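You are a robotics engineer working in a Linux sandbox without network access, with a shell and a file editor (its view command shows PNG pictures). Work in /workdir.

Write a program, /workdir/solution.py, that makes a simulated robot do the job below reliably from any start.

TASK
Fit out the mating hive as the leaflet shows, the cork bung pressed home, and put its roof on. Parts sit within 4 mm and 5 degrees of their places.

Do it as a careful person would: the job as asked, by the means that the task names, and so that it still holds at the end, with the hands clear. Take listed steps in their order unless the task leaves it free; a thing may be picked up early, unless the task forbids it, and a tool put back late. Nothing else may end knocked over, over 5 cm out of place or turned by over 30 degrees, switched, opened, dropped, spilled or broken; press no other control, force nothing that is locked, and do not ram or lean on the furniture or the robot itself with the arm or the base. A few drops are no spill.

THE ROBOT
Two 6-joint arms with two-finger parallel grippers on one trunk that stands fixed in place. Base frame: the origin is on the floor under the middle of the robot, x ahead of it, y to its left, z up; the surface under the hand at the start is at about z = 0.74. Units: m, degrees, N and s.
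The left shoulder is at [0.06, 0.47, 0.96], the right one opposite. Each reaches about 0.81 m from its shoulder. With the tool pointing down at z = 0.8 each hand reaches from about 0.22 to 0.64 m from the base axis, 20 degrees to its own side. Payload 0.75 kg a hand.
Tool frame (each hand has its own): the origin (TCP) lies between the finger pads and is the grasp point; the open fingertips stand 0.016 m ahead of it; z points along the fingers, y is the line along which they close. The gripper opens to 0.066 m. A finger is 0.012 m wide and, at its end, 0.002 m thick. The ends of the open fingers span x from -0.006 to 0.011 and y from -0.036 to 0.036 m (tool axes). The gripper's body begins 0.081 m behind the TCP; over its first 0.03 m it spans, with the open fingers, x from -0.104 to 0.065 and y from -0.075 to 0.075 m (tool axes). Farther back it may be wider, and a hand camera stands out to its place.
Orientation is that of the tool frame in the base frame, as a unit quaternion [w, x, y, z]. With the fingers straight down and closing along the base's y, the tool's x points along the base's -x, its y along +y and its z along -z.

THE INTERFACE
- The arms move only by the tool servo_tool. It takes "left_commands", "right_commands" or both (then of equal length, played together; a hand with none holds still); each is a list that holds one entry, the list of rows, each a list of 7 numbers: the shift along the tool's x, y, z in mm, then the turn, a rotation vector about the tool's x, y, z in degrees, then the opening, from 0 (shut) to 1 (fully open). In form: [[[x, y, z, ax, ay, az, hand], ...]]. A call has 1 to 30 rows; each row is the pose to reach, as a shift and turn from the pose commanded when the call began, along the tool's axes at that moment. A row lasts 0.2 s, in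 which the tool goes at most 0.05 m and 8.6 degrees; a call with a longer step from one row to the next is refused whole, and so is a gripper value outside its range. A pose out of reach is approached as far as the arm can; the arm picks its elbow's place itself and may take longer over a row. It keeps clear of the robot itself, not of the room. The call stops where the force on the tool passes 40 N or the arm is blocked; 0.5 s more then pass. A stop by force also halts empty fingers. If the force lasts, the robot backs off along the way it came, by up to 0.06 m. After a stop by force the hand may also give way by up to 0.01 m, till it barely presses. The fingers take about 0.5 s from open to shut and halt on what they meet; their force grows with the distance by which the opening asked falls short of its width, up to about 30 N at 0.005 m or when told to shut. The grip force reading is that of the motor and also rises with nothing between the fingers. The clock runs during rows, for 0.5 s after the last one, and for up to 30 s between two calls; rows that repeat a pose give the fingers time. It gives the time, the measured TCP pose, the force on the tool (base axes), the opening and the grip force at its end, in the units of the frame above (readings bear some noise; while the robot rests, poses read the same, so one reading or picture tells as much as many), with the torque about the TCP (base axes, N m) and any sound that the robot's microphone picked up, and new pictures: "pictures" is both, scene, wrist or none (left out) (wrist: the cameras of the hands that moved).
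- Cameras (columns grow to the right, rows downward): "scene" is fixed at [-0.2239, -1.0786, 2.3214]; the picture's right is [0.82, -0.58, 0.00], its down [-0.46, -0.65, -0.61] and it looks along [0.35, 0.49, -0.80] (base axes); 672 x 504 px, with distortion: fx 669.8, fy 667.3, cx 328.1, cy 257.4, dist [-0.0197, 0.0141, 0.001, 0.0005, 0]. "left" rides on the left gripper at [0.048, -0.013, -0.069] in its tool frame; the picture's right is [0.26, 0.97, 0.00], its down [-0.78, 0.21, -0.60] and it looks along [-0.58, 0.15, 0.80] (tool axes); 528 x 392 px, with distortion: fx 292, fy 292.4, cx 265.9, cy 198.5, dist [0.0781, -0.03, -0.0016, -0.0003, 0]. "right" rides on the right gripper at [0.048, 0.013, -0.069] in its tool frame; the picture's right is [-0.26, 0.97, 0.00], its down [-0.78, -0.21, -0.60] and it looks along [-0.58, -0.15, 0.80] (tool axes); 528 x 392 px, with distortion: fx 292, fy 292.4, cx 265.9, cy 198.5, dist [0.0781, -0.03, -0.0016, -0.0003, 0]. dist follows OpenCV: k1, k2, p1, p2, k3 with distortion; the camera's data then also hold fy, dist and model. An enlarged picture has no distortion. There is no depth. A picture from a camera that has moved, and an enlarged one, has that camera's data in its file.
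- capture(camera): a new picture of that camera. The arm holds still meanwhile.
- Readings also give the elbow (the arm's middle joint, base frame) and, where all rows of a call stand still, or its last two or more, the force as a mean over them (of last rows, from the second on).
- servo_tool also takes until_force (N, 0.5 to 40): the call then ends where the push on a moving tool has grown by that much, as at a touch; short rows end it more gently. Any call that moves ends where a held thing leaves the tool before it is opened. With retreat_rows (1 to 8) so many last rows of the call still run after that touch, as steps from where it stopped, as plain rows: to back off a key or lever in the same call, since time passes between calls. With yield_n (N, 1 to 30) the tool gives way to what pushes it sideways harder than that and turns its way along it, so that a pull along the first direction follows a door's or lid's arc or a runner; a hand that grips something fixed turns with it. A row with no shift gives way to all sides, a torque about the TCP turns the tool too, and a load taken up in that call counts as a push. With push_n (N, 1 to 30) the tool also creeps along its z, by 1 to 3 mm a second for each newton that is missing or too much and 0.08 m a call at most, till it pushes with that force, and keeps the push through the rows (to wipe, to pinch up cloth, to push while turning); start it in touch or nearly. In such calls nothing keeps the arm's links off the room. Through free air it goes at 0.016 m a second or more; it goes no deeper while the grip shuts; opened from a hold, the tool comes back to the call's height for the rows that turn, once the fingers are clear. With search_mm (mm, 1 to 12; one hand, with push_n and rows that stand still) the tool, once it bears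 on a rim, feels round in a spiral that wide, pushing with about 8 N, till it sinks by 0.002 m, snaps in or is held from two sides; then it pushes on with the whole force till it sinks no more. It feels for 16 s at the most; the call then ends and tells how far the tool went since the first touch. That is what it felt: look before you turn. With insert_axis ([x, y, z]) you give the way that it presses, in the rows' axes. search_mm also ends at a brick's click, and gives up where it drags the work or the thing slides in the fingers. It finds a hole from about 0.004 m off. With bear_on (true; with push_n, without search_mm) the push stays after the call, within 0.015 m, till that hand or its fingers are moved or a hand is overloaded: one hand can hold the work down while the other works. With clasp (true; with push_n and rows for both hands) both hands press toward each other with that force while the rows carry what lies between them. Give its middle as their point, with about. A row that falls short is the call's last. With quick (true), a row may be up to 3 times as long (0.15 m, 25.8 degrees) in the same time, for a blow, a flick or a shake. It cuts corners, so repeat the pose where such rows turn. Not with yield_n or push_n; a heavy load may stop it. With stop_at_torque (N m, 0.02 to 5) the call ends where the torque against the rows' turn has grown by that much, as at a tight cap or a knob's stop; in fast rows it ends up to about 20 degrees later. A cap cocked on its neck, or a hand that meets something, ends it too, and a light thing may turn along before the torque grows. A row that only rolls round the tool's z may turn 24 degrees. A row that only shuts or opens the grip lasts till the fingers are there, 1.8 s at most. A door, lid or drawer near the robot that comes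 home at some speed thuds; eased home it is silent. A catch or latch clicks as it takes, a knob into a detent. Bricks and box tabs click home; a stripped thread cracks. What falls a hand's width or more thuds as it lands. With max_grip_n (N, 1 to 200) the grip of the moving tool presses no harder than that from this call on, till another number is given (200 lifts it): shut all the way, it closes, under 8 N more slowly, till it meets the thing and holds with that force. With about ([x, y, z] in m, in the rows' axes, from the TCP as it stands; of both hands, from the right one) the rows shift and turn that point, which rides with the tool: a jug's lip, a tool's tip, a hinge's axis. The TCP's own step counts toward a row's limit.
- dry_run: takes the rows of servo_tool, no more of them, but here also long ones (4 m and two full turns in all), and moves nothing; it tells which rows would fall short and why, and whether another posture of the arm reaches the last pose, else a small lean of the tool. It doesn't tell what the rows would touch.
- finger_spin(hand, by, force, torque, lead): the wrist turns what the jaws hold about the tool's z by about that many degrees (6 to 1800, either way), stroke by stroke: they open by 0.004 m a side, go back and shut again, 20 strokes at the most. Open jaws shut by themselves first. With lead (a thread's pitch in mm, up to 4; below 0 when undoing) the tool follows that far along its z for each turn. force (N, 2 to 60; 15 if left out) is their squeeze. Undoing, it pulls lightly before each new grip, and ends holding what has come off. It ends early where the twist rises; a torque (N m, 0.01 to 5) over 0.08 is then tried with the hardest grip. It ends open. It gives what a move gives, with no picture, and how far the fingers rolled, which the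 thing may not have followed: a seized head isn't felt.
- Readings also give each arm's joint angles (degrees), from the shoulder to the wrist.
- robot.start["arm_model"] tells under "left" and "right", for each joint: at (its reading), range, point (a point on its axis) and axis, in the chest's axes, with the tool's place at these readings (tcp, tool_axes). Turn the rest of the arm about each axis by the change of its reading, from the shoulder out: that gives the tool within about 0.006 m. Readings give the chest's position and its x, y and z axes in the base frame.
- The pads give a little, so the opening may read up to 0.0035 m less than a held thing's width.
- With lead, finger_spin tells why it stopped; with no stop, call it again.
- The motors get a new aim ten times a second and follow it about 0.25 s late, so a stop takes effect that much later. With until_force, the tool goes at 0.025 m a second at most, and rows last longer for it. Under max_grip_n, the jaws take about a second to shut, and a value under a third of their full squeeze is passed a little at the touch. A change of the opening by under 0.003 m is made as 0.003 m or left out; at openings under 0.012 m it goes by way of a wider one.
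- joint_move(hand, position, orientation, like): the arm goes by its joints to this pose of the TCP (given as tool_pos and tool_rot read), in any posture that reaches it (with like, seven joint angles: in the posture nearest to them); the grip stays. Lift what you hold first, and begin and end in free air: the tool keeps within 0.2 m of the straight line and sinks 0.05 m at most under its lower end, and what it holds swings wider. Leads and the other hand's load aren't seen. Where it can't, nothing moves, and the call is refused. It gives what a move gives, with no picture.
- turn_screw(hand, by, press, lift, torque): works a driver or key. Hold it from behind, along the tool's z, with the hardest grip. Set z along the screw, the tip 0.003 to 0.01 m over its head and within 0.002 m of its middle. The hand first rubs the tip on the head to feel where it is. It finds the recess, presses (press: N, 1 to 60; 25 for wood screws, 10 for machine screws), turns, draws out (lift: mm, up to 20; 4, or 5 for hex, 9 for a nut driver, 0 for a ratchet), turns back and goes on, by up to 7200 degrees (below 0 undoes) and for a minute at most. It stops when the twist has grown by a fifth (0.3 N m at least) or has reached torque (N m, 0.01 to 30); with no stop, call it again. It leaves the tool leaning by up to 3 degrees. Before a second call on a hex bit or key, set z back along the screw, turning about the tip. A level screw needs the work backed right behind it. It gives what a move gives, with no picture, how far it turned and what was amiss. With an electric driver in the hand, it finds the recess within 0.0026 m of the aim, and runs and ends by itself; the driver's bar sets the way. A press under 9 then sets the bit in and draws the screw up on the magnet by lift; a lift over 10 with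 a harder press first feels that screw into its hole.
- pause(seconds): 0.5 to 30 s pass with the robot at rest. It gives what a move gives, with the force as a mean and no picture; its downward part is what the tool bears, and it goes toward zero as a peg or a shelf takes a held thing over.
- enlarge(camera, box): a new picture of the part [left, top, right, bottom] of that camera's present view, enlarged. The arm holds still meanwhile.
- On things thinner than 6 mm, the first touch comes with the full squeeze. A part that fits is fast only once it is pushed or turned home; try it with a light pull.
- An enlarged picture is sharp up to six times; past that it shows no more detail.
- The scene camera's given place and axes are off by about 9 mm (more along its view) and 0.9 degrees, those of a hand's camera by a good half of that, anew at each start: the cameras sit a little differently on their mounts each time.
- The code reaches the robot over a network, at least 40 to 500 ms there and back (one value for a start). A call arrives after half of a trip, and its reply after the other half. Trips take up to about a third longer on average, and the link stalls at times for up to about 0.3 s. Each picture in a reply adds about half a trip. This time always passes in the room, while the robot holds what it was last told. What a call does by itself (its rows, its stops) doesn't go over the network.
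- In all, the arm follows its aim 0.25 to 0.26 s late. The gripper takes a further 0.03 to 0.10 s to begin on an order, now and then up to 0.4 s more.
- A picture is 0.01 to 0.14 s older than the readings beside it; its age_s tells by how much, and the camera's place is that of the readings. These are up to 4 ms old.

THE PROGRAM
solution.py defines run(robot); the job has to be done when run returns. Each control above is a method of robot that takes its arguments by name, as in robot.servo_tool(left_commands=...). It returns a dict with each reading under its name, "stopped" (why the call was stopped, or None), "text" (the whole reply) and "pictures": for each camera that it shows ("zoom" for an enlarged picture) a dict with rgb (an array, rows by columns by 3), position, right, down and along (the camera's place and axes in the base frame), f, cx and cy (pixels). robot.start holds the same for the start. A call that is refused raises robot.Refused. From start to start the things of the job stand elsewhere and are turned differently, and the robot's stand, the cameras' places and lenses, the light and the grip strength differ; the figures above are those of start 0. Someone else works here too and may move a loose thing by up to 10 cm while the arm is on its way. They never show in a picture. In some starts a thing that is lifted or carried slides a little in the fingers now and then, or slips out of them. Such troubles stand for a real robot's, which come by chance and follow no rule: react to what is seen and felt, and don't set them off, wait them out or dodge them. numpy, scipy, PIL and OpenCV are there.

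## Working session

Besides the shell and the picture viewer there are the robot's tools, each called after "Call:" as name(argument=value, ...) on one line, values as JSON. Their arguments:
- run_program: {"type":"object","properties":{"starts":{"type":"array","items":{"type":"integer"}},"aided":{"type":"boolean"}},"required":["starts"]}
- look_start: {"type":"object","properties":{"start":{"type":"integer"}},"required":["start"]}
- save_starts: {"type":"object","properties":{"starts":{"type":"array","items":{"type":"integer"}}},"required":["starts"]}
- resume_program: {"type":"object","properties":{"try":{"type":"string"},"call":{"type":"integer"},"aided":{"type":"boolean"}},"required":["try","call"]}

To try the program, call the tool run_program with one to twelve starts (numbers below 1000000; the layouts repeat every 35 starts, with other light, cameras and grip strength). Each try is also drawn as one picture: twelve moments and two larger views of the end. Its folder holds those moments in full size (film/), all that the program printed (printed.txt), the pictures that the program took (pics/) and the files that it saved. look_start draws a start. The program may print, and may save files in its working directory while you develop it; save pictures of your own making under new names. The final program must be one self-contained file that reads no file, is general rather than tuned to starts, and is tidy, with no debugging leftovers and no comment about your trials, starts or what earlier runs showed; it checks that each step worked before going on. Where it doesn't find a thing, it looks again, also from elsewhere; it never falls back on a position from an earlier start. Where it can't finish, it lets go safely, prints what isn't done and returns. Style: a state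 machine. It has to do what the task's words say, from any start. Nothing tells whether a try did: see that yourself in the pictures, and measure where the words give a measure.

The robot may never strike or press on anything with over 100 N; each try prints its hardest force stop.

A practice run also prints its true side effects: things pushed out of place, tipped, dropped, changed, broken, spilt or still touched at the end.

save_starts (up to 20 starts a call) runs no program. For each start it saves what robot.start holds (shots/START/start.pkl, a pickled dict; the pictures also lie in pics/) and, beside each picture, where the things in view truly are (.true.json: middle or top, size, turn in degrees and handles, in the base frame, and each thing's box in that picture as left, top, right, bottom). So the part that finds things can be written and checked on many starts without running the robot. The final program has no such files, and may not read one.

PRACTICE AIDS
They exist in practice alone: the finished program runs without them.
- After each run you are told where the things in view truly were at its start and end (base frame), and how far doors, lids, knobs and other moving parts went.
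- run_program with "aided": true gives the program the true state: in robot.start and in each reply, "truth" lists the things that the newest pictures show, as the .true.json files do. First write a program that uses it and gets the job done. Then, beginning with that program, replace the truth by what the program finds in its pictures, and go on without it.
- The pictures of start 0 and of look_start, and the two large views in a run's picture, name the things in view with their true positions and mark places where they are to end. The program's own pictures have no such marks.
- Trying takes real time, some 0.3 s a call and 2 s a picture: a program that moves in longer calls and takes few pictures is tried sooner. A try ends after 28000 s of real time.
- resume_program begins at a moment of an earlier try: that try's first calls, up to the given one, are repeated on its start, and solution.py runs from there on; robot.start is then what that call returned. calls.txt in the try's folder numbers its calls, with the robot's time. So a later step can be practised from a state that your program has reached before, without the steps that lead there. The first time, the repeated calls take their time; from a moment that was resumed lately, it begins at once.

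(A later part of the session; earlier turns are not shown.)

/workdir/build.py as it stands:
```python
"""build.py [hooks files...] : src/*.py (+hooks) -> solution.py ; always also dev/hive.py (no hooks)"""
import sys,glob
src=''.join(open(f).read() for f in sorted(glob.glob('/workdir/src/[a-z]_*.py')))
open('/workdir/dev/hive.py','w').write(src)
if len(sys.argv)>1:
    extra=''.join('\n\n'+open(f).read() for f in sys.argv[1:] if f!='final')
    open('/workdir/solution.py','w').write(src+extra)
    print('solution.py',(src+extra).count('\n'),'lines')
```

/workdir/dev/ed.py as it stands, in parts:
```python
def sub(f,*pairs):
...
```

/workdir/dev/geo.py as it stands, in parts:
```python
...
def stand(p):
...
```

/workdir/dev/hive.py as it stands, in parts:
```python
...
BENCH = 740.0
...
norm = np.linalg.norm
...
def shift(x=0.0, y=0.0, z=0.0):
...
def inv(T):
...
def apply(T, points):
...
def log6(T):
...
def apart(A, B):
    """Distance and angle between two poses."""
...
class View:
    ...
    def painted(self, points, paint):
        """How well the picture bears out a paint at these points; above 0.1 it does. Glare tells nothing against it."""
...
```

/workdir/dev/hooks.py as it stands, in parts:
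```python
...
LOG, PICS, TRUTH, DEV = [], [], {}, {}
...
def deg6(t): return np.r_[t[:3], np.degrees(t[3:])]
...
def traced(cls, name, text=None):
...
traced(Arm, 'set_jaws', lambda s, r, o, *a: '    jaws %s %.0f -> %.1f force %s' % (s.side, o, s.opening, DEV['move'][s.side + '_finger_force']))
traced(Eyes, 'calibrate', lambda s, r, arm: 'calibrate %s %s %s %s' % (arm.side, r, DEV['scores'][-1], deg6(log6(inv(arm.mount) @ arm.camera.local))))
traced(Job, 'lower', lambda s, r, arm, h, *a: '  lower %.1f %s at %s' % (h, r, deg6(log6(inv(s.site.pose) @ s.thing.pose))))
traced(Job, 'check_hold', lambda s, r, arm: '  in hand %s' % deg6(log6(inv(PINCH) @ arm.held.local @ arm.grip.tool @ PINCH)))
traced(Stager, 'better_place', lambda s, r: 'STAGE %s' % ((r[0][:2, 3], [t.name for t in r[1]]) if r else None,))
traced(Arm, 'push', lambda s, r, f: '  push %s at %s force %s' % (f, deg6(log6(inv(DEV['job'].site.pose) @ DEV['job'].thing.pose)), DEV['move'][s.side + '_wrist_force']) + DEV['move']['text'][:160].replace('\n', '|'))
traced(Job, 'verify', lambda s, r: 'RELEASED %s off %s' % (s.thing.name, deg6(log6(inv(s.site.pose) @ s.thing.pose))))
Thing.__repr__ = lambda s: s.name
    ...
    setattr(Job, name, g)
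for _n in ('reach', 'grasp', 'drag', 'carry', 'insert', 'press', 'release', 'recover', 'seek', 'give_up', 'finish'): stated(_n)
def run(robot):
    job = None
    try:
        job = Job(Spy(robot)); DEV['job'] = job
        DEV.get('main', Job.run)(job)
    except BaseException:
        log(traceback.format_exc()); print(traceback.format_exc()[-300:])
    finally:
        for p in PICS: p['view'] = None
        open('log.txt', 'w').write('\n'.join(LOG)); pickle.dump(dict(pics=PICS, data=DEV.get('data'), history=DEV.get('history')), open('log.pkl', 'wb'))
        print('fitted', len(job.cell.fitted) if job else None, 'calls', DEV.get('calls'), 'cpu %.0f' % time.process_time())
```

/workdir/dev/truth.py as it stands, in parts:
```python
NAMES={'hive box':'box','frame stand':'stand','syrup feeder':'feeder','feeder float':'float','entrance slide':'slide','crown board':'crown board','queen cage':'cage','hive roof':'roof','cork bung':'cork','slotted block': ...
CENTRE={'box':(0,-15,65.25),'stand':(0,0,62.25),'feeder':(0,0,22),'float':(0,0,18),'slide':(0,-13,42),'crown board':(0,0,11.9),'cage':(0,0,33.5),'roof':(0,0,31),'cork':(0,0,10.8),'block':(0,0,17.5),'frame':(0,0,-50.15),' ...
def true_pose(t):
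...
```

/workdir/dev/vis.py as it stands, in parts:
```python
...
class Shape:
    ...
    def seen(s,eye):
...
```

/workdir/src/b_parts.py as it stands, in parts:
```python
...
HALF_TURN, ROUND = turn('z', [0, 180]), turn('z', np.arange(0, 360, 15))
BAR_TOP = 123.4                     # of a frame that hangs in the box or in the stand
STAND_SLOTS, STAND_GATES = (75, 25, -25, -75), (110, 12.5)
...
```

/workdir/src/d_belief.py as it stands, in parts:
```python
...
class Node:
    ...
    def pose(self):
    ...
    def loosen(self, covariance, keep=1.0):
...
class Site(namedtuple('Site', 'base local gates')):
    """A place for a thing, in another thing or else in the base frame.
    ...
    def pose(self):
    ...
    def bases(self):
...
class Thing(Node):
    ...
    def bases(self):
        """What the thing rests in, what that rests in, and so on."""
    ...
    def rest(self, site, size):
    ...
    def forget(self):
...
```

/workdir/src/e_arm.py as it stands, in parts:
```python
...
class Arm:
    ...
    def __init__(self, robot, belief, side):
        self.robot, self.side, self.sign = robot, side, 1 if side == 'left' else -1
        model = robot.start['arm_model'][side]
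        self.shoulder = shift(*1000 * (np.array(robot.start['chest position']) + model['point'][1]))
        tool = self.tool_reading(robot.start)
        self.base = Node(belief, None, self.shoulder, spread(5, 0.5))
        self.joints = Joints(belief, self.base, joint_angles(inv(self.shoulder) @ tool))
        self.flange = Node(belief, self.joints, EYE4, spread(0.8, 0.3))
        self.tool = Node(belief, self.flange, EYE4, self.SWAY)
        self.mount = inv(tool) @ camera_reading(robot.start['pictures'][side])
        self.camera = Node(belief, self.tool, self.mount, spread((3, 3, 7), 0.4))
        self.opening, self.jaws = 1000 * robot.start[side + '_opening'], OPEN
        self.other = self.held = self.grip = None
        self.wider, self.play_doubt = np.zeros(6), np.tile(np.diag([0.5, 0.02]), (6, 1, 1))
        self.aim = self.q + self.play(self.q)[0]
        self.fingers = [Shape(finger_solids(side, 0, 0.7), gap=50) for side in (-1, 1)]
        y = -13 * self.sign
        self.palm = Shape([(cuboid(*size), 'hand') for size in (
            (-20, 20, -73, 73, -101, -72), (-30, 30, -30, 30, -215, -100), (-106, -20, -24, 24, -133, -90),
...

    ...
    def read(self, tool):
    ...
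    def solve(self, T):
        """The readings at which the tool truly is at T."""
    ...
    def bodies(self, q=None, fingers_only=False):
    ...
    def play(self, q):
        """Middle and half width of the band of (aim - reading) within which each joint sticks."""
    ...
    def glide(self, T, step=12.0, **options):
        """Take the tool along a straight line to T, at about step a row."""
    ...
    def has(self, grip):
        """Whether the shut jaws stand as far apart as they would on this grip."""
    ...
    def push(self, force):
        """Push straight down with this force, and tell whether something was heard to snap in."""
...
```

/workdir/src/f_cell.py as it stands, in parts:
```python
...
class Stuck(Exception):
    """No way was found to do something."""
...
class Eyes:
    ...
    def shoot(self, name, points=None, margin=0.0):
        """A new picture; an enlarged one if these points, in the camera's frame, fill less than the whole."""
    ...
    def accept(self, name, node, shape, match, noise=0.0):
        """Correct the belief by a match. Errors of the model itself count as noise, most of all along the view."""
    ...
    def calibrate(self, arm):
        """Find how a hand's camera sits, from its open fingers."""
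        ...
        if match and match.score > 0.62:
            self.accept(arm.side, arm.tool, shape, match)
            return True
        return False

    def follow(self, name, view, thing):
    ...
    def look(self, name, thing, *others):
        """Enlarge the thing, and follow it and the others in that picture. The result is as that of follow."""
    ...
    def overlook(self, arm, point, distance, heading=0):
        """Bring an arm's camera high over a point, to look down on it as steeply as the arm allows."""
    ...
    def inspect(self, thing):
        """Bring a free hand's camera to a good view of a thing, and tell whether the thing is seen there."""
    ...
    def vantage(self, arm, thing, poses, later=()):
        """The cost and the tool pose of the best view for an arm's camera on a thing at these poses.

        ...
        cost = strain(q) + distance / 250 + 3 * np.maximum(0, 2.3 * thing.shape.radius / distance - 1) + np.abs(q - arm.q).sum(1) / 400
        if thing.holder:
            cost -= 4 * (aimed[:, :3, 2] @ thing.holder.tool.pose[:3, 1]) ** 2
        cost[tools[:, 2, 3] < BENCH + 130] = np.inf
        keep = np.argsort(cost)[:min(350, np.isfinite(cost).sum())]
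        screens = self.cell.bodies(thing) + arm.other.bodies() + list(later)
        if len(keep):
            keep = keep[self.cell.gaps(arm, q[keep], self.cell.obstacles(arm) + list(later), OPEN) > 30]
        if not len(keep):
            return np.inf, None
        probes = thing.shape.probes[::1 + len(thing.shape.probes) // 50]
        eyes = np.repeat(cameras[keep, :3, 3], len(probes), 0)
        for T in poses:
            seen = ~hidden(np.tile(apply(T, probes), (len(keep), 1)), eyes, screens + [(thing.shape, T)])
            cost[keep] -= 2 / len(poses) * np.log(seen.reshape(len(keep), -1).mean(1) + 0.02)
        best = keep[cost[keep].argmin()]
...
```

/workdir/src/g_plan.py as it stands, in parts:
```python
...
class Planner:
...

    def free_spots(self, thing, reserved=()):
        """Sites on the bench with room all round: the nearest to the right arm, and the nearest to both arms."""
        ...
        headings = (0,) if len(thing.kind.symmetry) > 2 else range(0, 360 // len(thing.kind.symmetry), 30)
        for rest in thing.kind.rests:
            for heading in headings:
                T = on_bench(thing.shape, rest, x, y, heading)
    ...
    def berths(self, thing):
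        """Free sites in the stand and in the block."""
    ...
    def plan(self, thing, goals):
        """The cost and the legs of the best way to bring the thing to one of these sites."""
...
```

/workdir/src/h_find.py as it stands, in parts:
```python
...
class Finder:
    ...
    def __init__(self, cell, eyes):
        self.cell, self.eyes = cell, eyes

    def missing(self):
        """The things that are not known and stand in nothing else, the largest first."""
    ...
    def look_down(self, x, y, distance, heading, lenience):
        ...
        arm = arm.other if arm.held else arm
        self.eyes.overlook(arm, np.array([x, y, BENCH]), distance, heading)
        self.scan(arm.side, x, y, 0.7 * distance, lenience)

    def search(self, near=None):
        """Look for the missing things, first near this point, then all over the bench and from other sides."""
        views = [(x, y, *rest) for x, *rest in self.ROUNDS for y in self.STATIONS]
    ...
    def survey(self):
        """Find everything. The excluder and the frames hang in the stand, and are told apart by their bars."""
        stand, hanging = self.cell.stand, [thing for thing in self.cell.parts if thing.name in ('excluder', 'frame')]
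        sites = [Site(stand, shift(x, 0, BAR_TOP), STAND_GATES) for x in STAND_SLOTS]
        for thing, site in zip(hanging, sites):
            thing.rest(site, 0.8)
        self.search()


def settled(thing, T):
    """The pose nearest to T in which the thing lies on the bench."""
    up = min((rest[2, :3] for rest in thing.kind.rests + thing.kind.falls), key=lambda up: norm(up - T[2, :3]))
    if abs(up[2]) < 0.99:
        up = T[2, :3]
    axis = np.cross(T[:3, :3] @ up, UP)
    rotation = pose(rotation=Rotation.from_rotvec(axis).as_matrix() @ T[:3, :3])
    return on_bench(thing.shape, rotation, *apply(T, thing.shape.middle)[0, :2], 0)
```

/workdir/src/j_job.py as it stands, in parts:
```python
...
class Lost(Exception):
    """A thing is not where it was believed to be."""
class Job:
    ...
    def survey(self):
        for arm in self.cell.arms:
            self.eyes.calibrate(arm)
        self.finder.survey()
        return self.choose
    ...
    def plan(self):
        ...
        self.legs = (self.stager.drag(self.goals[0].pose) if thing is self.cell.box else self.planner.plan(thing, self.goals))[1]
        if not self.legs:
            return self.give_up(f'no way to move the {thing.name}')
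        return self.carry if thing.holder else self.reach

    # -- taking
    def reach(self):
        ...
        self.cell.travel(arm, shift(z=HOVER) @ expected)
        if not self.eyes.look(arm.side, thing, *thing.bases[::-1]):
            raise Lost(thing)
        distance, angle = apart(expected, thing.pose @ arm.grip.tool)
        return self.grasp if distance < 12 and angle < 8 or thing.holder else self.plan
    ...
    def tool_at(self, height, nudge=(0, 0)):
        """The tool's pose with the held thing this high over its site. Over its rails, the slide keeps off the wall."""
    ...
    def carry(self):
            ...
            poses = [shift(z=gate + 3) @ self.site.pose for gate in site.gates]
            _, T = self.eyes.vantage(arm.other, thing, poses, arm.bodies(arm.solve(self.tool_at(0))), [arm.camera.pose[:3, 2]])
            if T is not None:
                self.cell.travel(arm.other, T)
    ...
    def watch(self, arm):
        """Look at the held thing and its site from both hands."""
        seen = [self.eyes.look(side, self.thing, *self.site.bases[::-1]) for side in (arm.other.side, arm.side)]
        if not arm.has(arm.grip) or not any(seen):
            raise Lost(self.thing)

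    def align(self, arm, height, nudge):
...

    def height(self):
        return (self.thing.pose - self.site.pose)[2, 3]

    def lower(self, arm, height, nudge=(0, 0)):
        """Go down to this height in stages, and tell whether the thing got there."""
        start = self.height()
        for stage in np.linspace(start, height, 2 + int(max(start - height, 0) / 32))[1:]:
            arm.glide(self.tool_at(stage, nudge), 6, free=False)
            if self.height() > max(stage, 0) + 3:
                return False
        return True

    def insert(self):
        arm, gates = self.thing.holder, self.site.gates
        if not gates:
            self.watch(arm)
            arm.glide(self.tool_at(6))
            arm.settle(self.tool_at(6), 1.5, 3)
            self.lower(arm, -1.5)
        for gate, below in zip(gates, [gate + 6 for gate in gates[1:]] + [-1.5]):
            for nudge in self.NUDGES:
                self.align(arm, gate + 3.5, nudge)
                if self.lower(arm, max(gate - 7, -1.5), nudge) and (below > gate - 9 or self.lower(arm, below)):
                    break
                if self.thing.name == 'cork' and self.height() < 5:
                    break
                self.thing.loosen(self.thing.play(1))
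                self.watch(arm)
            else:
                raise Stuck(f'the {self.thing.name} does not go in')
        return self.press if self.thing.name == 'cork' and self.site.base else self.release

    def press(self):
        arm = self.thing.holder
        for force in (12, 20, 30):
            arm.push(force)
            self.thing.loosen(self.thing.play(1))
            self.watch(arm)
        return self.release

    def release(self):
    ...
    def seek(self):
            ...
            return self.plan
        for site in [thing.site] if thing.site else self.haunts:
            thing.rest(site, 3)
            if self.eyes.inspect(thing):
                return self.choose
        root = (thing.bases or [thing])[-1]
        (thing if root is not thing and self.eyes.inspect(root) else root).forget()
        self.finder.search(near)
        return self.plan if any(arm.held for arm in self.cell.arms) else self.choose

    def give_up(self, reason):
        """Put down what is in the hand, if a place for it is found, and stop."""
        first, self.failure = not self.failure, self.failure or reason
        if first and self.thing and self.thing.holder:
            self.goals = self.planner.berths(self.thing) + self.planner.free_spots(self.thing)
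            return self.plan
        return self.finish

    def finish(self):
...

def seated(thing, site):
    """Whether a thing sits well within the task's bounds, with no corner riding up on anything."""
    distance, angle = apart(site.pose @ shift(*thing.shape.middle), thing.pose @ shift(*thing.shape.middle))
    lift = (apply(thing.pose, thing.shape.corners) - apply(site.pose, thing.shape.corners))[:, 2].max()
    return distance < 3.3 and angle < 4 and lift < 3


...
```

```bash
cd /workdir && python3 - <<'EOF'
import sys; sys.path.insert(0,'/workdir/dev')
from ed import sub
sub('g_plan.py','''    def free_spots(self, thing, reserved=()):''','''    def free_spots(self, thing, reserved=(), rests=None):''',
'''        for rest in thing.kind.rests:
            for heading in headings:''','''        for rest in rests or thing.kind.rests:
            for heading in headings:''')
sub('h_find.py','''        stand, hanging = self.cell.stand, [thing for thing in self.cell.parts if thing.name in ('excluder', 'frame')]
        sites = [Site(stand, shift(x, 0, BAR_TOP), STAND_GATES) for x in STAND_SLOTS]
        for thing, site in zip(hanging, sites):
            thing.rest(site, 0.8)
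        self.search()
''','''        stand, hanging = self.cell.stand, [thing for thing in self.cell.parts if thing.name in ('excluder', 'frame')]
        sites = [Site(stand, shift(x, 0, BAR_TOP), STAND_GATES) for x in STAND_SLOTS]
        for thing, site in zip(hanging, sites):
            thing.rest(site, 0.8)
        self.search()
        if stand.known:
            stand.forget()
            self.search(stand.pose[:3, 3])
        if stand.known:
            back, bar = inv(self.eyes.cameras[self.latest].pose), np.c_[np.zeros(9), np.arange(-40, 41, 10), np.zeros(9)]
            view = self.eyes.shoot(self.latest)
            sites.sort(key=lambda site: -view.painted(apply(back @ site.pose, bar), 'red'))
            for thing, site in zip(hanging, sites):
                thing.rest(site, 0.8)
''',
'''        self.cell, self.eyes = cell, eyes

    def missing''','''        self.cell, self.eyes, self.latest = cell, eyes, None

    def missing''',
'''        self.eyes.overlook(arm, np.array([x, y, BENCH]), distance, heading)
''','''        self.eyes.overlook(arm, np.array([x, y, BENCH]), distance, heading)
        self.latest = arm.side
        if not arm.calibrated:
            self.eyes.calibrate(arm)
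''')
sub('f_cell.py','''            self.accept(arm.side, arm.tool, shape, match)
            return True
        return False
''','''            self.accept(arm.side, arm.tool, shape, match)
            arm.calibrated = True
''')
sub('e_arm.py','''        self.other = self.held = self.grip = None
''','''        self.other = self.held = self.grip = None
        self.calibrated = False
''')
sub('j_job.py',
'''        for arm in self.cell.arms:
            self.eyes.calibrate(arm)
        self.finder.survey()''','''        self.finder.survey()''',
'''        if not self.legs:
            return self.give_up(f'no way to move the {thing.name}')
        return self.carry if thing.holder else self.reach
''','''        if thing.holder:
            return self.carry if self.legs else self.shelve
        return self.reach if self.legs else self.give_up(f'no way to move the {thing.name}')

    def shelve(self):
        """Put what is in the hand down somewhere; if it can't be set down properly, then just as it is held."""
        thing, planner = self.thing, self.planner
        self.goals = planner.berths(thing) + planner.free_spots(thing)
        self.legs = planner.plan(thing, self.goals)[1]
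        if not self.legs:
            self.goals = planner.free_spots(thing, rests=[pose(rotation=thing.pose[:3, :3])])
            self.legs = planner.plan(thing, self.goals)[1]
        return self.carry if self.legs else self.report
''',
'''        if not self.eyes.look(arm.side, thing, *thing.bases[::-1]):
            raise Lost(thing)
        distance''','''        if not self.eyes.look(arm.side, thing, *thing.bases[::-1]) or thing.bases and thing.bases[-1].missed:
            raise Lost(thing)
        distance''',
'''            _, T = self.eyes.vantage(arm.other, thing, poses, arm.bodies(arm.solve(self.tool_at(0))), [arm.camera.pose[:3, 2]])
''','''            _, T = self.eyes.vantage(arm.other, thing, poses, arm.bodies(arm.solve(self.tool_at(0))))
''',
'''        seen = [self.eyes.look(side, self.thing, *self.site.bases[::-1]) for side in (arm.other.side, arm.side)]
        if not arm.has(arm.grip) or not any(seen):
            raise Lost(self.thing)
''','''        bases, seen, missed = self.site.bases[::-1], [], []
        for side in (arm.other.side, arm.side):
            seen.append(self.eyes.look(side, self.thing, *bases))
            missed.append(bases and bases[0].missed)
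        if not arm.has(arm.grip) or not any(seen):
            raise Lost(self.thing)
        if all(missed):
            raise Lost(bases[0])
''',
'''    def height(self):
        return (self.thing.pose - self.site.pose)[2, 3]

    def lower(self, arm, height, nudge=(0, 0)):
        """Go down to this height in stages, and tell whether the thing got there."""
        start = self.height()
        for stage in np.linspace(start, height, 2 + int(max(start - height, 0) / 32))[1:]:
            arm.glide(self.tool_at(stage, nudge), 6, free=False)
            if self.height() > max(stage, 0) + 3:
                return False
        return True
''','''    def height(self):
        return height_over(self.thing, self.site)

    def lower(self, arm, height, nudge=(0, 0)):
        """Go down to this height in stages, unless the thing is held up on the way."""
        start = self.height()
        for stage in np.linspace(start, height, 2 + int(max(start - height, 0) / 32))[1:]:
            arm.glide(self.tool_at(stage, nudge), 6, free=False)
            if self.height() > max(stage, 0) + 5:
                return

    def enter(self, arm, gate, below, nudge):
        """Try to take the thing through a gate and on down to the height below. Its own weight does the last bit."""
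        self.align(arm, gate + 3.5, nudge)
        self.lower(arm, max(gate - 7, -1.5), nudge)
        if self.thing.name == 'cork' and self.height() < gate - 0.5:
            any(arm.push(force) for force in (12, 20, 30))
        self.thing.loosen(self.thing.play(1))
        self.watch(arm)
        if self.height() > gate - 2.5:
            return False
        if below < gate - 9:
            self.lower(arm, below)
        return self.height() < (1.8 if self.thing.name == 'cork' else max(below + 5, 10))
''',
'''            for nudge in self.NUDGES:
                self.align(arm, gate + 3.5, nudge)
                if self.lower(arm, max(gate - 7, -1.5), nudge) and (below > gate - 9 or self.lower(arm, below)):
                    break
                if self.thing.name == 'cork' and self.height() < 5:
                    break
                self.thing.loosen(self.thing.play(1))
                self.watch(arm)
            else:
                raise Stuck(f'the {self.thing.name} does not go in')
        return self.press if self.thing.name == 'cork' and self.site.base else self.release

    def press(self):
        arm = self.thing.holder
        for force in (12, 20, 30):
            arm.push(force)
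            self.thing.loosen(self.thing.play(1))
            self.watch(arm)
        return self.release
''','''            if not any(self.enter(arm, gate, below, nudge) for nudge in self.NUDGES):
                raise Stuck(f'the {self.thing.name} does not go in')
        return self.release
''',
'''        for site in [thing.site] if thing.site else self.haunts:
            thing.rest(site, 3)
            if self.eyes.inspect(thing):
                return self.choose
''','''        for site in [thing.site] if thing.site else self.haunts:
            thing.rest(site, 3)
            if self.eyes.inspect(thing) and not (thing.bases and thing.bases[-1].missed):
                return self.plan if self.thing.holder else self.choose
''',
'''        return self.plan if any(arm.held for arm in self.cell.arms) else self.choose
''','''        return self.plan if self.thing.holder and not self.finder.missing() else self.choose
''',
'''        """Put down what is in the hand, if a place for it is found, and stop."""
        first, self.failure = not self.failure, self.failure or reason
        if first and self.thing and self.thing.holder:
            self.goals = self.planner.berths(self.thing) + self.planner.free_spots(self.thing)
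            return self.plan
        return self.finish
''','''        self.failure = self.failure or reason
        return self.shelve if self.thing and self.thing.holder else self.finish
''',
'''def seated(thing, site):
    """Whether a thing sits well within the task's bounds, with no corner riding up on anything."""
    distance, angle = apart(site.pose @ shift(*thing.shape.middle), thing.pose @ shift(*thing.shape.middle))
    lift = (apply(thing.pose, thing.shape.corners) - apply(site.pose, thing.shape.corners))[:, 2].max()
    return distance < 3.3 and angle < 4 and lift < 3
''','''def height_over(thing, site):
    """How far the corner of a thing that rides highest is over its place at the site."""
    return (apply(thing.pose, thing.shape.corners) - apply(site.pose, thing.shape.corners))[:, 2].max()


def seated(thing, site):
    """Whether a thing sits well within the task's bounds, with no corner riding up on anything."""
    distance, angle = apart(site.pose @ shift(*thing.shape.middle), thing.pose @ shift(*thing.shape.middle))
    return distance < 3.3 and angle < 4 and height_over(thing, site) < 3
''')
s=open('/workdir/dev/hooks.py').read()
s=s.replace("""'calibrate %s %s %s %s' % (arm.side, r, DEV['scores'][-1],""","""'calibrate %s %s %s %s' % (arm.side, arm.calibrated, DEV['scores'][-3:],""")
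s=s.replace("""'  lower %.1f %s at %s' % (h, r, deg6""","""'  lower %.1f height %.1f at %s' % (h, s.height(), deg6""")
s=s.replace("""traced(Job, 'check_hold'""","""traced(Job, 'enter', lambda s, r, arm, g, *a: '  gate %.1f %s height %.1f at %s' % (g, r, s.height(), deg6(log6(inv(s.site.pose) @ s.thing.pose))))
traced(Job, 'check_hold'""")
s=s.replace("""+ DEV['move']['text'][:160].replace('\\n', '|'))""",")")
s=s.replace("'press', 'release'","'shelve', 'release'")
open('/workdir/dev/hooks.py','w').write(s)
EOF
python3 build.py dev/truth.py dev/hooks.py && grep -n "push" dev/hooks.py | cut -c1-250; sed -n '/def choose/,/def plan/p' src/j_job.py
```

```text
solution.py 2067 lines
73:traced(Arm, 'push', lambda s, r, f: '  push %s at %s force %s' % (f, deg6(log6(inv(DEV['job'].site.pose) @ DEV['job'].thing.pose)), DEV['move'][s.side + '_wrist_force']) )
    def choose(self):
        """Take up the next step, or first get the box to where the steps can be done."""
        cell = self.cell
        if self.failure or len(cell.fitted) == len(STEPS):
            return self.finish
        missing = [thing.name for thing in self.finder.missing() if thing is not cell.block]
        if missing:
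            return self.give_up('not found: ' + ', '.join(missing))
        self.thing, site = cell.task()
        self.goals, self.haunts = [site], []
        better = self.stager.better_place()
        if better:
            place, blockers = better
            if not blockers:
                self.thing, self.goals = cell.box, [Site(None, place, ())]
            elif len(cell.fitted) > 2 or not self.planner.plan(self.thing, self.goals)[1]:
                track = [(cell.box.shape, T) for T in self.stager.track(place)]
                self.thing, self.goals = blockers[0], self.planner.free_spots(blockers[0], track)
        return self.plan

    def plan(self):
```

```bash
cd /workdir && python3 - <<'EOF'
s=open('/workdir/dev/hooks.py').read()
s=s.replace("""traced(Job, 'verify', lambda s, r: 'RELEASED %s off %s' % (s.thing.name, deg6(log6(inv(s.site.pose) @ s.thing.pose))))""",
"""def true_off(thing, site):
    if not site.base: return ''
    root = site.bases[-1]; rel = inv(root.pose) @ site.pose
    R = [true_pose(t) for t in TRUTH.get({v: k for k, v in NAMES.items()}[root.name], [])]
    c = [t for t in DEV.get('truth', []) if NAMES.get(t['name']) == thing.name]
    if not R or not c: return ''
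    R = min((R[0] @ h for h in HALF_TURN), key=lambda R: apart(R, root.pose)[1]); want = apply(R @ rel, CENTRE[thing.name])[0]
    t = min(c, key=lambda t: norm(np.array(t['centre']) * 1000 - want)); W = R @ rel
    return 'TRUE %s tilt %s yaw %.0f' % ((np.array(t['centre']) * 1000 - want) @ R[:3, :3], t['tilt'], (t['yaw'] - np.degrees(np.arctan2(W[1, 0], W[0, 0])) + 90) % 180 - 90)
traced(Job, 'verify', lambda s, r: 'RELEASED %s off %s %s' % (s.thing.name, deg6(log6(inv(s.site.pose) @ s.thing.pose)), true_off(s.thing, s.site)))""")
s=s.replace("""        print('fitted', len(job.cell.fitted) if job else None, 'calls', DEV.get('calls'), 'cpu %.0f' % time.process_time())""","""        print('fitted', len(job.cell.fitted) if job else None, 'troubles', job.troubles if job else None, 'calls', DEV.get('calls'), 'cpu %.0f' % time.process_time())""")
open('/workdir/dev/hooks.py','w').write(s)
EOF
python3 build.py dev/truth.py dev/hooks.py dev/aided.py && cd dev && time python3 offline.py 8 2>&1 | tail -5; cd .. && python3 build.py dev/truth.py dev/hooks.py
```

```text
solution.py 2099 lines
The hive is fitted out and roofed.
fitted 12 troubles 0 calls 274 cpu 81
8 618.0999999999993
solution.py 2076 lines
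real	1m0.730s
user	1m19.985s
sys	0m1.388s
```

Call:
run_program(starts=[70,71,72,73,74,75,76,77,78,79,80,81], aided=true)

```text
start 70: the program ran to its end; ended at 1240 s after 639 calls; force stops 0; side effects: none; picture: runs/015_start70/film.png
truly, at the start (base frame, m): hive box middle [0.395, -0.098, 0.805], turned 3.0 degrees; comb frame middle [0.361, 0.202, 0.814], turned -85.0 degrees; comb frame middle [0.365, 0.153, 0.814], turned -85.0 degrees; comb frame middle [0.369, 0.103, 0.814], turned -85.0 degrees; queen excluder middle [0.373, 0.053, 0.809], turned -85.0 degrees; syrup feeder middle [0.306, -0.278, 0.762], turned 10.0 degrees; feeder float middle [0.304, -0.387, 0.758], turned 133.0 degrees; feeder float middle [0.411, -0.244, 0.758], turned -104.0 degrees; entrance slide middle [0.404, -0.647, 0.744], turned -79.0 degrees; crown board middle [0.409, 0.383, 0.752], turned -83.0 degrees; queen cage middle [0.349, -0.43, 0.749], turned 4.0 degrees; hive roof middle [0.566, -0.444, 0.771], turned -70.0 degrees; cork bung middle [0.595, -0.071, 0.751], turned 36.0 degrees; frame stand middle [0.367, 0.128, 0.802], turned -85.0 degrees
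truly, at the end (base frame, m): hive box middle [0.394, -0.096, 0.805], turned 3.0 degrees; comb frame middle [0.315, -0.086, 0.814], turned 3.0 degrees; comb frame middle [0.349, -0.084, 0.814], turned -177.0 degrees; comb frame middle [0.383, -0.083, 0.814], turned -177.0 degrees; queen excluder middle [0.417, -0.08, 0.809], turned 3.0 degrees; syrup feeder middle [0.462, -0.077, 0.84], turned -177.0 degrees; feeder float middle [0.464, -0.101, 0.84], turned -52.0 degrees; entrance slide middle [0.353, -0.167, 0.796], turned 3.0 degrees; crown board middle [0.394, -0.082, 0.877], turned 3.0 degrees; queen cage middle [0.349, -0.429, 0.749], turned 4.0 degrees; hive roof middle [0.566, -0.444, 0.771], turned -70.0 degrees; cork bung middle [0.595, -0.071, 0.751], turned 36.0 degrees; slotted block middle [0.367, -0.502, 0.757], turned -88.0 degrees
Not done: cork, cage, roof (no way to move the cork).
fitted 9 troubles 1 calls 639 cpu 449

start 71: the program ran to its end; ended at 2396 s after 1258 calls; force stops 0; side effects: none; picture: runs/015_start71/film.png
truly, at the start (base frame, m): hive box middle [0.55, -0.149, 0.805], turned 175.0 degrees; comb frame middle [0.501, 0.163, 0.814], turned -113.0 degrees; comb frame middle [0.482, 0.117, 0.814], turned -113.0 degrees; comb frame middle [0.463, 0.071, 0.814], turned -113.0 degrees; queen excluder middle [0.444, 0.025, 0.809], turned -113.0 degrees; syrup feeder middle [0.354, -0.18, 0.762], turned -180.0 degrees; feeder float middle [0.453, -0.607, 0.758], turned -138.0 degrees; feeder float middle [0.47, -0.358, 0.758], turned -96.0 degrees; entrance slide middle [0.348, -0.371, 0.744], turned 168.0 degrees; crown board middle [0.52, 0.398, 0.752], turned 60.0 degrees; queen cage middle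 [0.525, -0.498, 0.773], turned 161.0 degrees; hive roof middle [0.65, -0.437, 0.771], turned -86.0 degrees; cork bung middle [0.336, 0.02, 0.751], turned 8.0 degrees; frame stand middle [0.472, 0.094, 0.802], turned -113.0 degrees
truly, at the end (base frame, m): hive box middle [0.398, -0.253, 0.805], turned 175.0 degrees; entrance slide middle [0.449, -0.188, 0.796], turned 175.0 degrees; crown board middle [0.396, -0.267, 0.877], turned 175.0 degrees; hive roof middle [0.398, -0.269, 0.892], turned -5.0 degrees; slotted block middle [0.407, -0.505, 0.757], turned -90.0 degrees
Not done: roof (the roof does not get to its place).
fitted 11 troubles 1 calls 1258 cpu 752

start 72: the program ran to its end; ended at 1211 s after 721 calls; force stops 0; side effects: none; picture: runs/015_start72/film.png
truly, at the start (base frame, m): hive box middle [0.513, -0.159, 0.805], turned -88.0 degrees; comb frame middle [0.417, 0.151, 0.814], turned -85.0 degrees; comb frame middle [0.422, 0.101, 0.814], turned -85.0 degrees; comb frame middle [0.426, 0.051, 0.814], turned -85.0 degrees; queen excluder middle [0.431, 0.001, 0.809], turned -85.0 degrees; syrup feeder middle [0.34, -0.335, 0.762], turned 152.0 degrees; feeder float middle [0.441, -0.364, 0.758], turned -83.0 degrees; feeder float middle [0.428, -0.445, 0.758], turned 58.0 degrees; entrance slide middle [0.643, -0.324, 0.744], turned 31.0 degrees; crown board middle [0.441, 0.307, 0.752], turned -159.0 degrees; queen cage middle [0.384, -0.237, 0.773], turned -39.0 degrees; hive roof middle [0.614, -0.547, 0.771], turned 81.0 degrees; cork bung middle [0.36, -0.108, 0.751], turned -40.0 degrees; frame stand middle [0.424, 0.076, 0.802], turned -85.0 degrees
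truly, at the end (base frame, m): hive box middle [0.516, -0.163, 0.805], turned -88.0 degrees; comb frame middle [0.417, 0.151, 0.814], turned -85.0 degrees; comb frame middle [0.422, 0.101, 0.814], turned -85.0 degrees; comb frame middle [0.426, 0.051, 0.814], turned -85.0 degrees; queen excluder middle [0.431, 0.001, 0.809], turned -85.0 degrees; syrup feeder middle [0.534, -0.228, 0.84], turned -88.0 degrees; feeder float middle [0.441, -0.364, 0.758], turned -83.0 degrees; feeder float middle [0.428, -0.445, 0.758], turned 58.0 degrees; entrance slide middle [0.643, -0.324, 0.744], turned 31.0 degrees; crown board middle [0.441, 0.307, 0.752], turned -159.0 degrees; queen cage middle [0.384, -0.237, 0.773], turned -39.0 degrees; hive roof middle [0.614, -0.547, 0.771], turned 81.0 degrees; cork bung middle [0.36, -0.108, 0.751], turned -40.0 degrees; slotted block middle [0.405, -0.555, 0.757], turned -90.0 degrees
Not done: feeder, float, float, excluder, frame, frame, frame, slide, crown board, cork, cage, roof (the feeder does not get to its place).
fitted 0 troubles 0 calls 721 cpu 340

start 73: the program ran to its end; ended at 1225 s after 628 calls; force stops 0; side effects: none; picture: runs/015_start73/film.png
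truly, at the start (base frame, m): hive box middle [0.48, -0.016, 0.805], turned -88.0 degrees; comb frame middle [0.481, 0.292, 0.814], turned -92.0 degrees; comb frame middle [0.479, 0.242, 0.814], turned -92.0 degrees; comb frame middle [0.477, 0.192, 0.814], turned -92.0 degrees; queen excluder middle [0.475, 0.142, 0.809], turned -92.0 degrees; syrup feeder middle [0.321, -0.117, 0.762], turned -176.0 degrees; feeder float middle [0.472, -0.235, 0.758], turned -99.0 degrees; feeder float middle [0.373, -0.291, 0.758], turned -109.0 degrees; entrance slide middle [0.406, -0.365, 0.765], turned 5.0 degrees; crown board middle [0.452, 0.439, 0.752], turned -10.0 degrees; queen cage middle [0.638, -0.102, 0.773], turned 44.0 degrees; hive roof middle [0.617, -0.454, 0.771], turned -116.0 degrees; cork bung middle [0.584, -0.209, 0.751], turned -44.0 degrees; frame stand middle [0.478, 0.217, 0.802], turned -92.0 degrees; slotted block middle [0.372, -0.404, 0.757], turned -87.0 degrees
truly, at the end (base frame, m): hive box middle [0.479, -0.014, 0.805], turned -88.0 degrees; comb frame middle [0.492, 0.064, 0.814], turned -88.0 degrees; syrup feeder middle [0.497, -0.082, 0.84], turned -88.0 degrees; feeder float middle [0.473, -0.082, 0.84], turned -34.0 degrees; entrance slide middle [0.409, 0.03, 0.796], turned -88.0 degrees; crown board middle [0.495, -0.014, 0.877], turned -88.0 degrees; queen cage middle [0.638, -0.102, 0.773], turned 44.0 degrees; hive roof middle [0.617, -0.454, 0.771], turned -116.0 degrees; cork bung middle [0.497, -0.082, 0.876], turned -14.0 degrees; slotted block middle [0.372, -0.404, 0.757], turned -87.0 degrees
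Not done: cage, roof (too many troubles).
fitted 10 troubles 26 calls 628 cpu 445

start 74: the program ran to its end; ended at 193 s after 55 calls; force stops 0; side effects: none; picture: runs/015_start74/film.png
truly, at the start (base frame, m): hive box middle [0.417, -0.096, 0.805], turned 0.0 degrees; comb frame middle [0.426, 0.235, 0.814], turned -74.0 degrees; comb frame middle [0.44, 0.187, 0.814], turned -74.0 degrees; comb frame middle [0.454, 0.139, 0.814], turned -74.0 degrees; queen excluder middle [0.469, 0.091, 0.809], turned -74.0 degrees; syrup feeder middle [0.585, -0.039, 0.762], turned -179.0 degrees; feeder float middle [0.393, -0.243, 0.758], turned 89.0 degrees; feeder float middle [0.471, -0.281, 0.758], turned 8.0 degrees; entrance slide middle [0.323, -0.349, 0.744], turned -118.0 degrees; crown board middle [0.493, 0.463, 0.752], turned 95.0 degrees; queen cage middle [0.331, -0.232, 0.773], turned -42.0 degrees; hive roof middle [0.627, -0.406, 0.771], turned 81.0 degrees; cork bung middle [0.68, -0.169, 0.751], turned 99.0 degrees; frame stand middle [0.447, 0.163, 0.802], turned -74.0 degrees; slotted block middle [0.405, -0.455, 0.757], turned -90.0 degrees
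truly, at the end (base frame, m): hive box middle [0.417, -0.096, 0.805], turned 0.0 degrees; comb frame middle [0.426, 0.235, 0.814], turned -74.0 degrees; comb frame middle [0.44, 0.187, 0.814], turned -74.0 degrees; comb frame middle [0.454, 0.139, 0.814], turned -74.0 degrees; queen excluder middle [0.469, 0.091, 0.809], turned -74.0 degrees; syrup feeder middle [0.585, -0.039, 0.762], turned -179.0 degrees; feeder float middle [0.393, -0.243, 0.758], turned 89.0 degrees; feeder float middle [0.471, -0.281, 0.758], turned 8.0 degrees; entrance slide middle [0.323, -0.349, 0.744], turned -118.0 degrees; crown board middle [0.493, 0.463, 0.752], turned 95.0 degrees; queen cage middle [0.331, -0.232, 0.773], turned -42.0 degrees; hive roof middle [0.627, -0.406, 0.771], turned 81.0 degrees; cork bung middle [0.68, -0.169, 0.751], turned 99.0 degrees; slotted block middle [0.405, -0.455, 0.757], turned -90.0 degrees
Not done: feeder, float, float, excluder, frame, frame, frame, slide, crown board, cork, cage, roof (no way to move the feeder).
fitted 0 troubles 0 calls 55 cpu 95

start 75: the program ran to its end; ended at 2141 s after 1221 calls; force stops 0; side effects: none; picture: runs/015_start75/film.png
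truly, at the start (base frame, m): hive box middle [0.425, -0.165, 0.805], turned -90.0 degrees; comb frame middle [0.488, 0.164, 0.814], turned -81.0 degrees; comb frame middle [0.496, 0.114, 0.814], turned -81.0 degrees; comb frame middle [0.503, 0.065, 0.814], turned -81.0 degrees; queen excluder middle [0.51, 0.015, 0.809], turned -81.0 degrees; syrup feeder middle [0.367, -0.339, 0.762], turned -116.0 degrees; feeder float middle [0.311, -0.434, 0.758], turned -83.0 degrees; feeder float middle [0.521, -0.385, 0.758], turned -101.0 degrees; entrance slide middle [0.626, -0.327, 0.744], turned -150.0 degrees; crown board middle [0.546, 0.326, 0.752], turned 160.0 degrees; queen cage middle [0.379, -0.455, 0.773], turned -64.0 degrees; hive roof middle [0.614, -0.596, 0.771], turned 95.0 degrees; cork bung middle [0.551, -0.204, 0.751], turned -135.0 degrees; frame stand middle [0.499, 0.09, 0.802], turned -81.0 degrees
truly, at the end (base frame, m): hive box middle [0.424, -0.162, 0.805], turned -91.0 degrees; comb frame middle [0.441, -0.084, 0.814], turned 89.0 degrees; entrance slide middle [0.355, -0.115, 0.796], turned -91.0 degrees; crown board middle [0.438, -0.163, 0.877], turned -91.0 degrees; hive roof middle [0.437, -0.161, 0.892], turned -91.0 degrees; slotted block middle [0.356, -0.555, 0.757], turned -90.0 degrees
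The hive is fitted out and roofed.
fitted 12 troubles 0 calls 1221 cpu 552

start 76: the program ran to its end; ended at 554 s after 205 calls; force stops 0; side effects: none; picture: runs/015_start76/film.png
truly, at the start (base frame, m): hive box middle [0.445, -0.17, 0.805], turned -90.0 degrees; comb frame middle [0.458, 0.156, 0.814], turned -80.0 degrees; comb frame middle [0.467, 0.107, 0.814], turned -80.0 degrees; comb frame middle [0.476, 0.058, 0.814], turned -80.0 degrees; queen excluder middle [0.485, 0.009, 0.809], turned -80.0 degrees; syrup feeder middle [0.431, -0.706, 0.762], turned -64.0 degrees; feeder float middle [0.296, -0.13, 0.758], turned 39.0 degrees; feeder float middle [0.637, -0.18, 0.758], turned -134.0 degrees; entrance slide middle [0.36, -0.385, 0.744], turned 142.0 degrees; crown board middle [0.56, 0.37, 0.752], turned -116.0 degrees; queen cage middle [0.287, -0.242, 0.773], turned 104.0 degrees; hive roof middle [0.573, -0.471, 0.771], turned 78.0 degrees; cork bung middle [0.28, -0.325, 0.751], turned -49.0 degrees; frame stand middle [0.471, 0.082, 0.802], turned -80.0 degrees
truly, at the end (base frame, m): hive box middle [0.445, -0.17, 0.805], turned -90.0 degrees; comb frame middle [0.458, 0.156, 0.814], turned -80.0 degrees; comb frame middle [0.467, 0.107, 0.814], turned -80.0 degrees; comb frame middle [0.476, 0.058, 0.814], turned -80.0 degrees; queen excluder middle [0.485, 0.009, 0.809], turned -80.0 degrees; syrup feeder middle [0.461, -0.239, 0.84], turned 90.0 degrees; feeder float middle [0.432, -0.24, 0.84], turned 26.0 degrees; feeder float middle [0.488, -0.241, 0.84], turned 106.0 degrees; entrance slide middle [0.36, -0.385, 0.744], turned 142.0 degrees; crown board middle [0.56, 0.37, 0.752], turned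 -116.0 degrees; queen cage middle [0.287, -0.242, 0.773], turned 104.0 degrees; hive roof middle [0.573, -0.471, 0.771], turned 78.0 degrees; cork bung middle [0.28, -0.325, 0.751], turned -49.0 degrees; slotted block middle [0.355, -0.555, 0.757], turned -90.0 degrees
Not done: excluder, frame, frame, frame, slide, crown board, cork, cage, roof (not found: excluder).
fitted 3 troubles 2 calls 205 cpu 162

start 77: the program ran to its end; ended at 1563 s after 715 calls; force stops 0; side effects: none; picture: runs/015_start77/film.png
truly, at the start (base frame, m): hive box middle [0.617, -0.294, 0.805], turned 65.0 degrees; comb frame middle [0.465, 0.067, 0.814], turned -67.0 degrees; comb frame middle [0.485, 0.021, 0.814], turned -67.0 degrees; comb frame middle [0.505, -0.025, 0.814], turned -67.0 degrees; queen excluder middle [0.524, -0.071, 0.809], turned -67.0 degrees; syrup feeder middle [0.391, -0.47, 0.762], turned 55.0 degrees; feeder float middle [0.451, -0.242, 0.758], turned -165.0 degrees; feeder float middle [0.412, -0.767, 0.758], turned -75.0 degrees; entrance slide middle [0.317, -0.664, 0.744], turned -158.0 degrees; crown board middle [0.508, 0.299, 0.752], turned -7.0 degrees; queen cage middle [0.407, -0.564, 0.749], turned 6.0 degrees; hive roof middle [0.621, -0.666, 0.771], turned 166.0 degrees; cork bung middle [0.383, -0.156, 0.751], turned -89.0 degrees; frame stand middle [0.495, -0.002, 0.802], turned -67.0 degrees
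truly, at the end (base frame, m): hive box middle [0.492, -0.344, 0.805], turned 66.0 degrees; crown board middle [0.478, -0.336, 0.877], turned 66.0 degrees; hive roof middle [0.479, -0.337, 0.892], turned 66.0 degrees; slotted block middle [0.412, -0.643, 0.757], turned -87.0 degrees
The hive is fitted out and roofed.
fitted 12 troubles 0 calls 715 cpu 385

start 78: the program ran to its end; ended at 769 s after 391 calls; force stops 0; side effects: none; picture: runs/015_start78/film.png
truly, at the start (base frame, m): hive box middle [0.478, -0.057, 0.805], turned -91.0 degrees; comb frame middle [0.49, 0.266, 0.814], turned -90.0 degrees; comb frame middle [0.49, 0.216, 0.814], turned -90.0 degrees; comb frame middle [0.49, 0.166, 0.814], turned -90.0 degrees; queen excluder middle [0.49, 0.116, 0.809], turned -90.0 degrees; syrup feeder middle [0.32, -0.25, 0.762], turned -112.0 degrees; feeder float middle [0.312, -0.37, 0.758], turned 134.0 degrees; feeder float middle [0.443, -0.401, 0.758], turned 24.0 degrees; entrance slide middle [0.319, -0.575, 0.753], turned -129.0 degrees; crown board middle [0.383, 0.382, 0.752], turned 3.0 degrees; queen cage middle [0.457, -0.512, 0.773], turned -120.0 degrees; hive roof middle [0.583, -0.352, 0.771], turned 85.0 degrees; cork bung middle [0.347, -0.04, 0.751], turned 79.0 degrees; frame stand middle [0.49, 0.191, 0.802], turned -90.0 degrees; slotted block middle [0.331, -0.465, 0.757], turned -92.0 degrees
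truly, at the end (base frame, m): hive box middle [0.478, -0.055, 0.805], turned -91.0 degrees; comb frame middle [0.494, 0.023, 0.814], turned -91.0 degrees; comb frame middle [0.494, -0.011, 0.814], turned -90.0 degrees; comb frame middle [0.494, -0.044, 0.814], turned 89.0 degrees; queen excluder middle [0.494, -0.078, 0.809], turned 90.0 degrees; syrup feeder middle [0.494, -0.124, 0.84], turned 89.0 degrees; feeder float middle [0.522, -0.124, 0.84], turned 43.0 degrees; feeder float middle [0.466, -0.124, 0.84], turned -8.0 degrees; entrance slide middle [0.319, -0.575, 0.753], turned -129.0 degrees; crown board middle [0.383, 0.382, 0.752], turned 3.0 degrees; queen cage middle [0.457, -0.512, 0.773], turned -120.0 degrees; hive roof middle [0.583, -0.352, 0.771], turned 85.0 degrees; cork bung middle [0.347, -0.04, 0.751], turned 79.0 degrees; slotted block middle [0.331, -0.465, 0.757], turned -92.0 degrees
Not done: slide, crown board, cork, cage, roof (no way to move the slide).
fitted 7 troubles 0 calls 391 cpu 239

start 79: the program ran to its end; ended at 1368 s after 673 calls; force stops 0; side effects: none; picture: runs/015_start79/film.png
truly, at the start (base frame, m): hive box middle [0.591, -0.192, 0.805], turned 179.0 degrees; comb frame middle [0.421, 0.159, 0.814], turned -59.0 degrees; comb frame middle [0.447, 0.116, 0.814], turned -59.0 degrees; comb frame middle [0.473, 0.073, 0.814], turned -59.0 degrees; queen excluder middle [0.499, 0.03, 0.809], turned -59.0 degrees; syrup feeder middle [0.379, -0.411, 0.762], turned -89.0 degrees; feeder float middle [0.414, -0.178, 0.758], turned -145.0 degrees; feeder float middle [0.434, -0.276, 0.758], turned 69.0 degrees; entrance slide middle [0.319, -0.54, 0.744], turned 177.0 degrees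; crown board middle [0.513, 0.371, 0.752], turned -16.0 degrees; queen cage middle [0.407, -0.66, 0.773], turned -89.0 degrees; hive roof middle [0.62, -0.49, 0.771], turned -147.0 degrees; cork bung middle [0.543, -0.317, 0.751], turned 37.0 degrees; frame stand middle [0.46, 0.094, 0.802], turned -59.0 degrees; slotted block middle [0.405, -0.555, 0.757], turned -90.0 degrees
truly, at the end (base frame, m): hive box middle [0.43, -0.324, 0.805], turned 179.0 degrees; entrance slide middle [0.476, -0.256, 0.796], turned 179.0 degrees; crown board middle [0.43, -0.34, 0.877], turned 179.0 degrees; hive roof middle [0.43, -0.339, 0.892], turned 179.0 degrees; slotted block middle [0.405, -0.555, 0.757], turned -90.0 degrees
The hive is fitted out and roofed.
fitted 12 troubles 0 calls 673 cpu 387

start 80: the program ran to its end; ended at 1536 s after 833 calls; force stops 0; side effects: none; picture: runs/015_start80/film.png
truly, at the start (base frame, m): hive box middle [0.607, -0.073, 0.805], turned 6.0 degrees; comb frame middle [0.504, 0.227, 0.814], turned -113.0 degrees; comb frame middle [0.484, 0.181, 0.814], turned -113.0 degrees; comb frame middle [0.465, 0.135, 0.814], turned -113.0 degrees; queen excluder middle [0.445, 0.089, 0.809], turned -113.0 degrees; syrup feeder middle [0.38, -0.219, 0.762], turned -84.0 degrees; feeder float middle [0.286, -0.301, 0.758], turned -87.0 degrees; feeder float middle [0.392, -0.302, 0.758], turned -80.0 degrees; entrance slide middle [0.419, -0.435, 0.744], turned 21.0 degrees; crown board middle [0.378, 0.421, 0.752], turned -157.0 degrees; queen cage middle [0.603, -0.223, 0.773], turned 54.0 degrees; hive roof middle [0.591, -0.468, 0.771], turned 81.0 degrees; cork bung middle [0.355, -0.13, 0.751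], turned -45.0 degrees; frame stand middle [0.474, 0.158, 0.802], turned -113.0 degrees
truly, at the end (base frame, m): hive box middle [0.422, -0.077, 0.805], turned 6.0 degrees; comb frame middle [0.342, -0.072, 0.814], turned -174.0 degrees; syrup feeder middle [0.489, -0.056, 0.84], turned -174.0 degrees; feeder float middle [0.492, -0.085, 0.84], turned 106.0 degrees; crown board middle [0.421, -0.063, 0.877], turned 6.0 degrees; hive roof middle [0.419, -0.062, 0.892], turned -174.0 degrees; cork bung middle [0.488, -0.055, 0.876], turned 157.0 degrees; slotted block middle [0.328, -0.469, 0.757], turned -103.0 degrees
The hive is fitted out and roofed.
fitted 12 troubles 1 calls 833 cpu 399

start 81: the program ran to its end; ended at 1859 s after 997 calls; force stops 0; side effects: none; picture: runs/015_start81/film.png
truly, at the start (base frame, m): hive box middle [0.638, -0.115, 0.805], turned 11.0 degrees; comb frame middle [0.472, 0.228, 0.814], turned -96.0 degrees; comb frame middle [0.467, 0.179, 0.814], turned -96.0 degrees; comb frame middle [0.461, 0.129, 0.814], turned -96.0 degrees; queen excluder middle [0.456, 0.079, 0.809], turned -96.0 degrees; syrup feeder middle [0.389, -0.156, 0.762], turned 4.0 degrees; feeder float middle [0.381, -0.373, 0.758], turned 85.0 degrees; feeder float middle [0.449, -0.283, 0.758], turned -76.0 degrees; entrance slide middle [0.332, -0.293, 0.744], turned -74.0 degrees; crown board middle [0.543, 0.383, 0.752], turned 26.0 degrees; queen cage middle [0.452, -0.108, 0.773], turned -119.0 degrees; hive roof middle [0.633, -0.399, 0.771], turned 70.0 degrees; cork bung middle [0.419, -0.042, 0.751], turned 143.0 degrees; frame stand middle [0.464, 0.154, 0.802], turned -96.0 degrees
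truly, at the end (base frame, m): hive box middle [0.427, -0.071, 0.805], turned 12.0 degrees; comb frame middle [0.347, -0.072, 0.814], turned -168.0 degrees; syrup feeder middle [0.491, -0.042, 0.84], turned -169.0 degrees; feeder float middle [0.498, -0.068, 0.84], turned -88.0 degrees; entrance slide middle [0.398, -0.147, 0.796], turned 12.0 degrees; crown board middle [0.425, -0.056, 0.877], turned 11.0 degrees; hive roof middle [0.425, -0.055, 0.892], turned 12.0 degrees; slotted block middle [0.405, -0.455, 0.757], turned -90.0 degrees
The hive is fitted out and roofed.
fitted 12 troubles 3 calls 997 cpu 492
```

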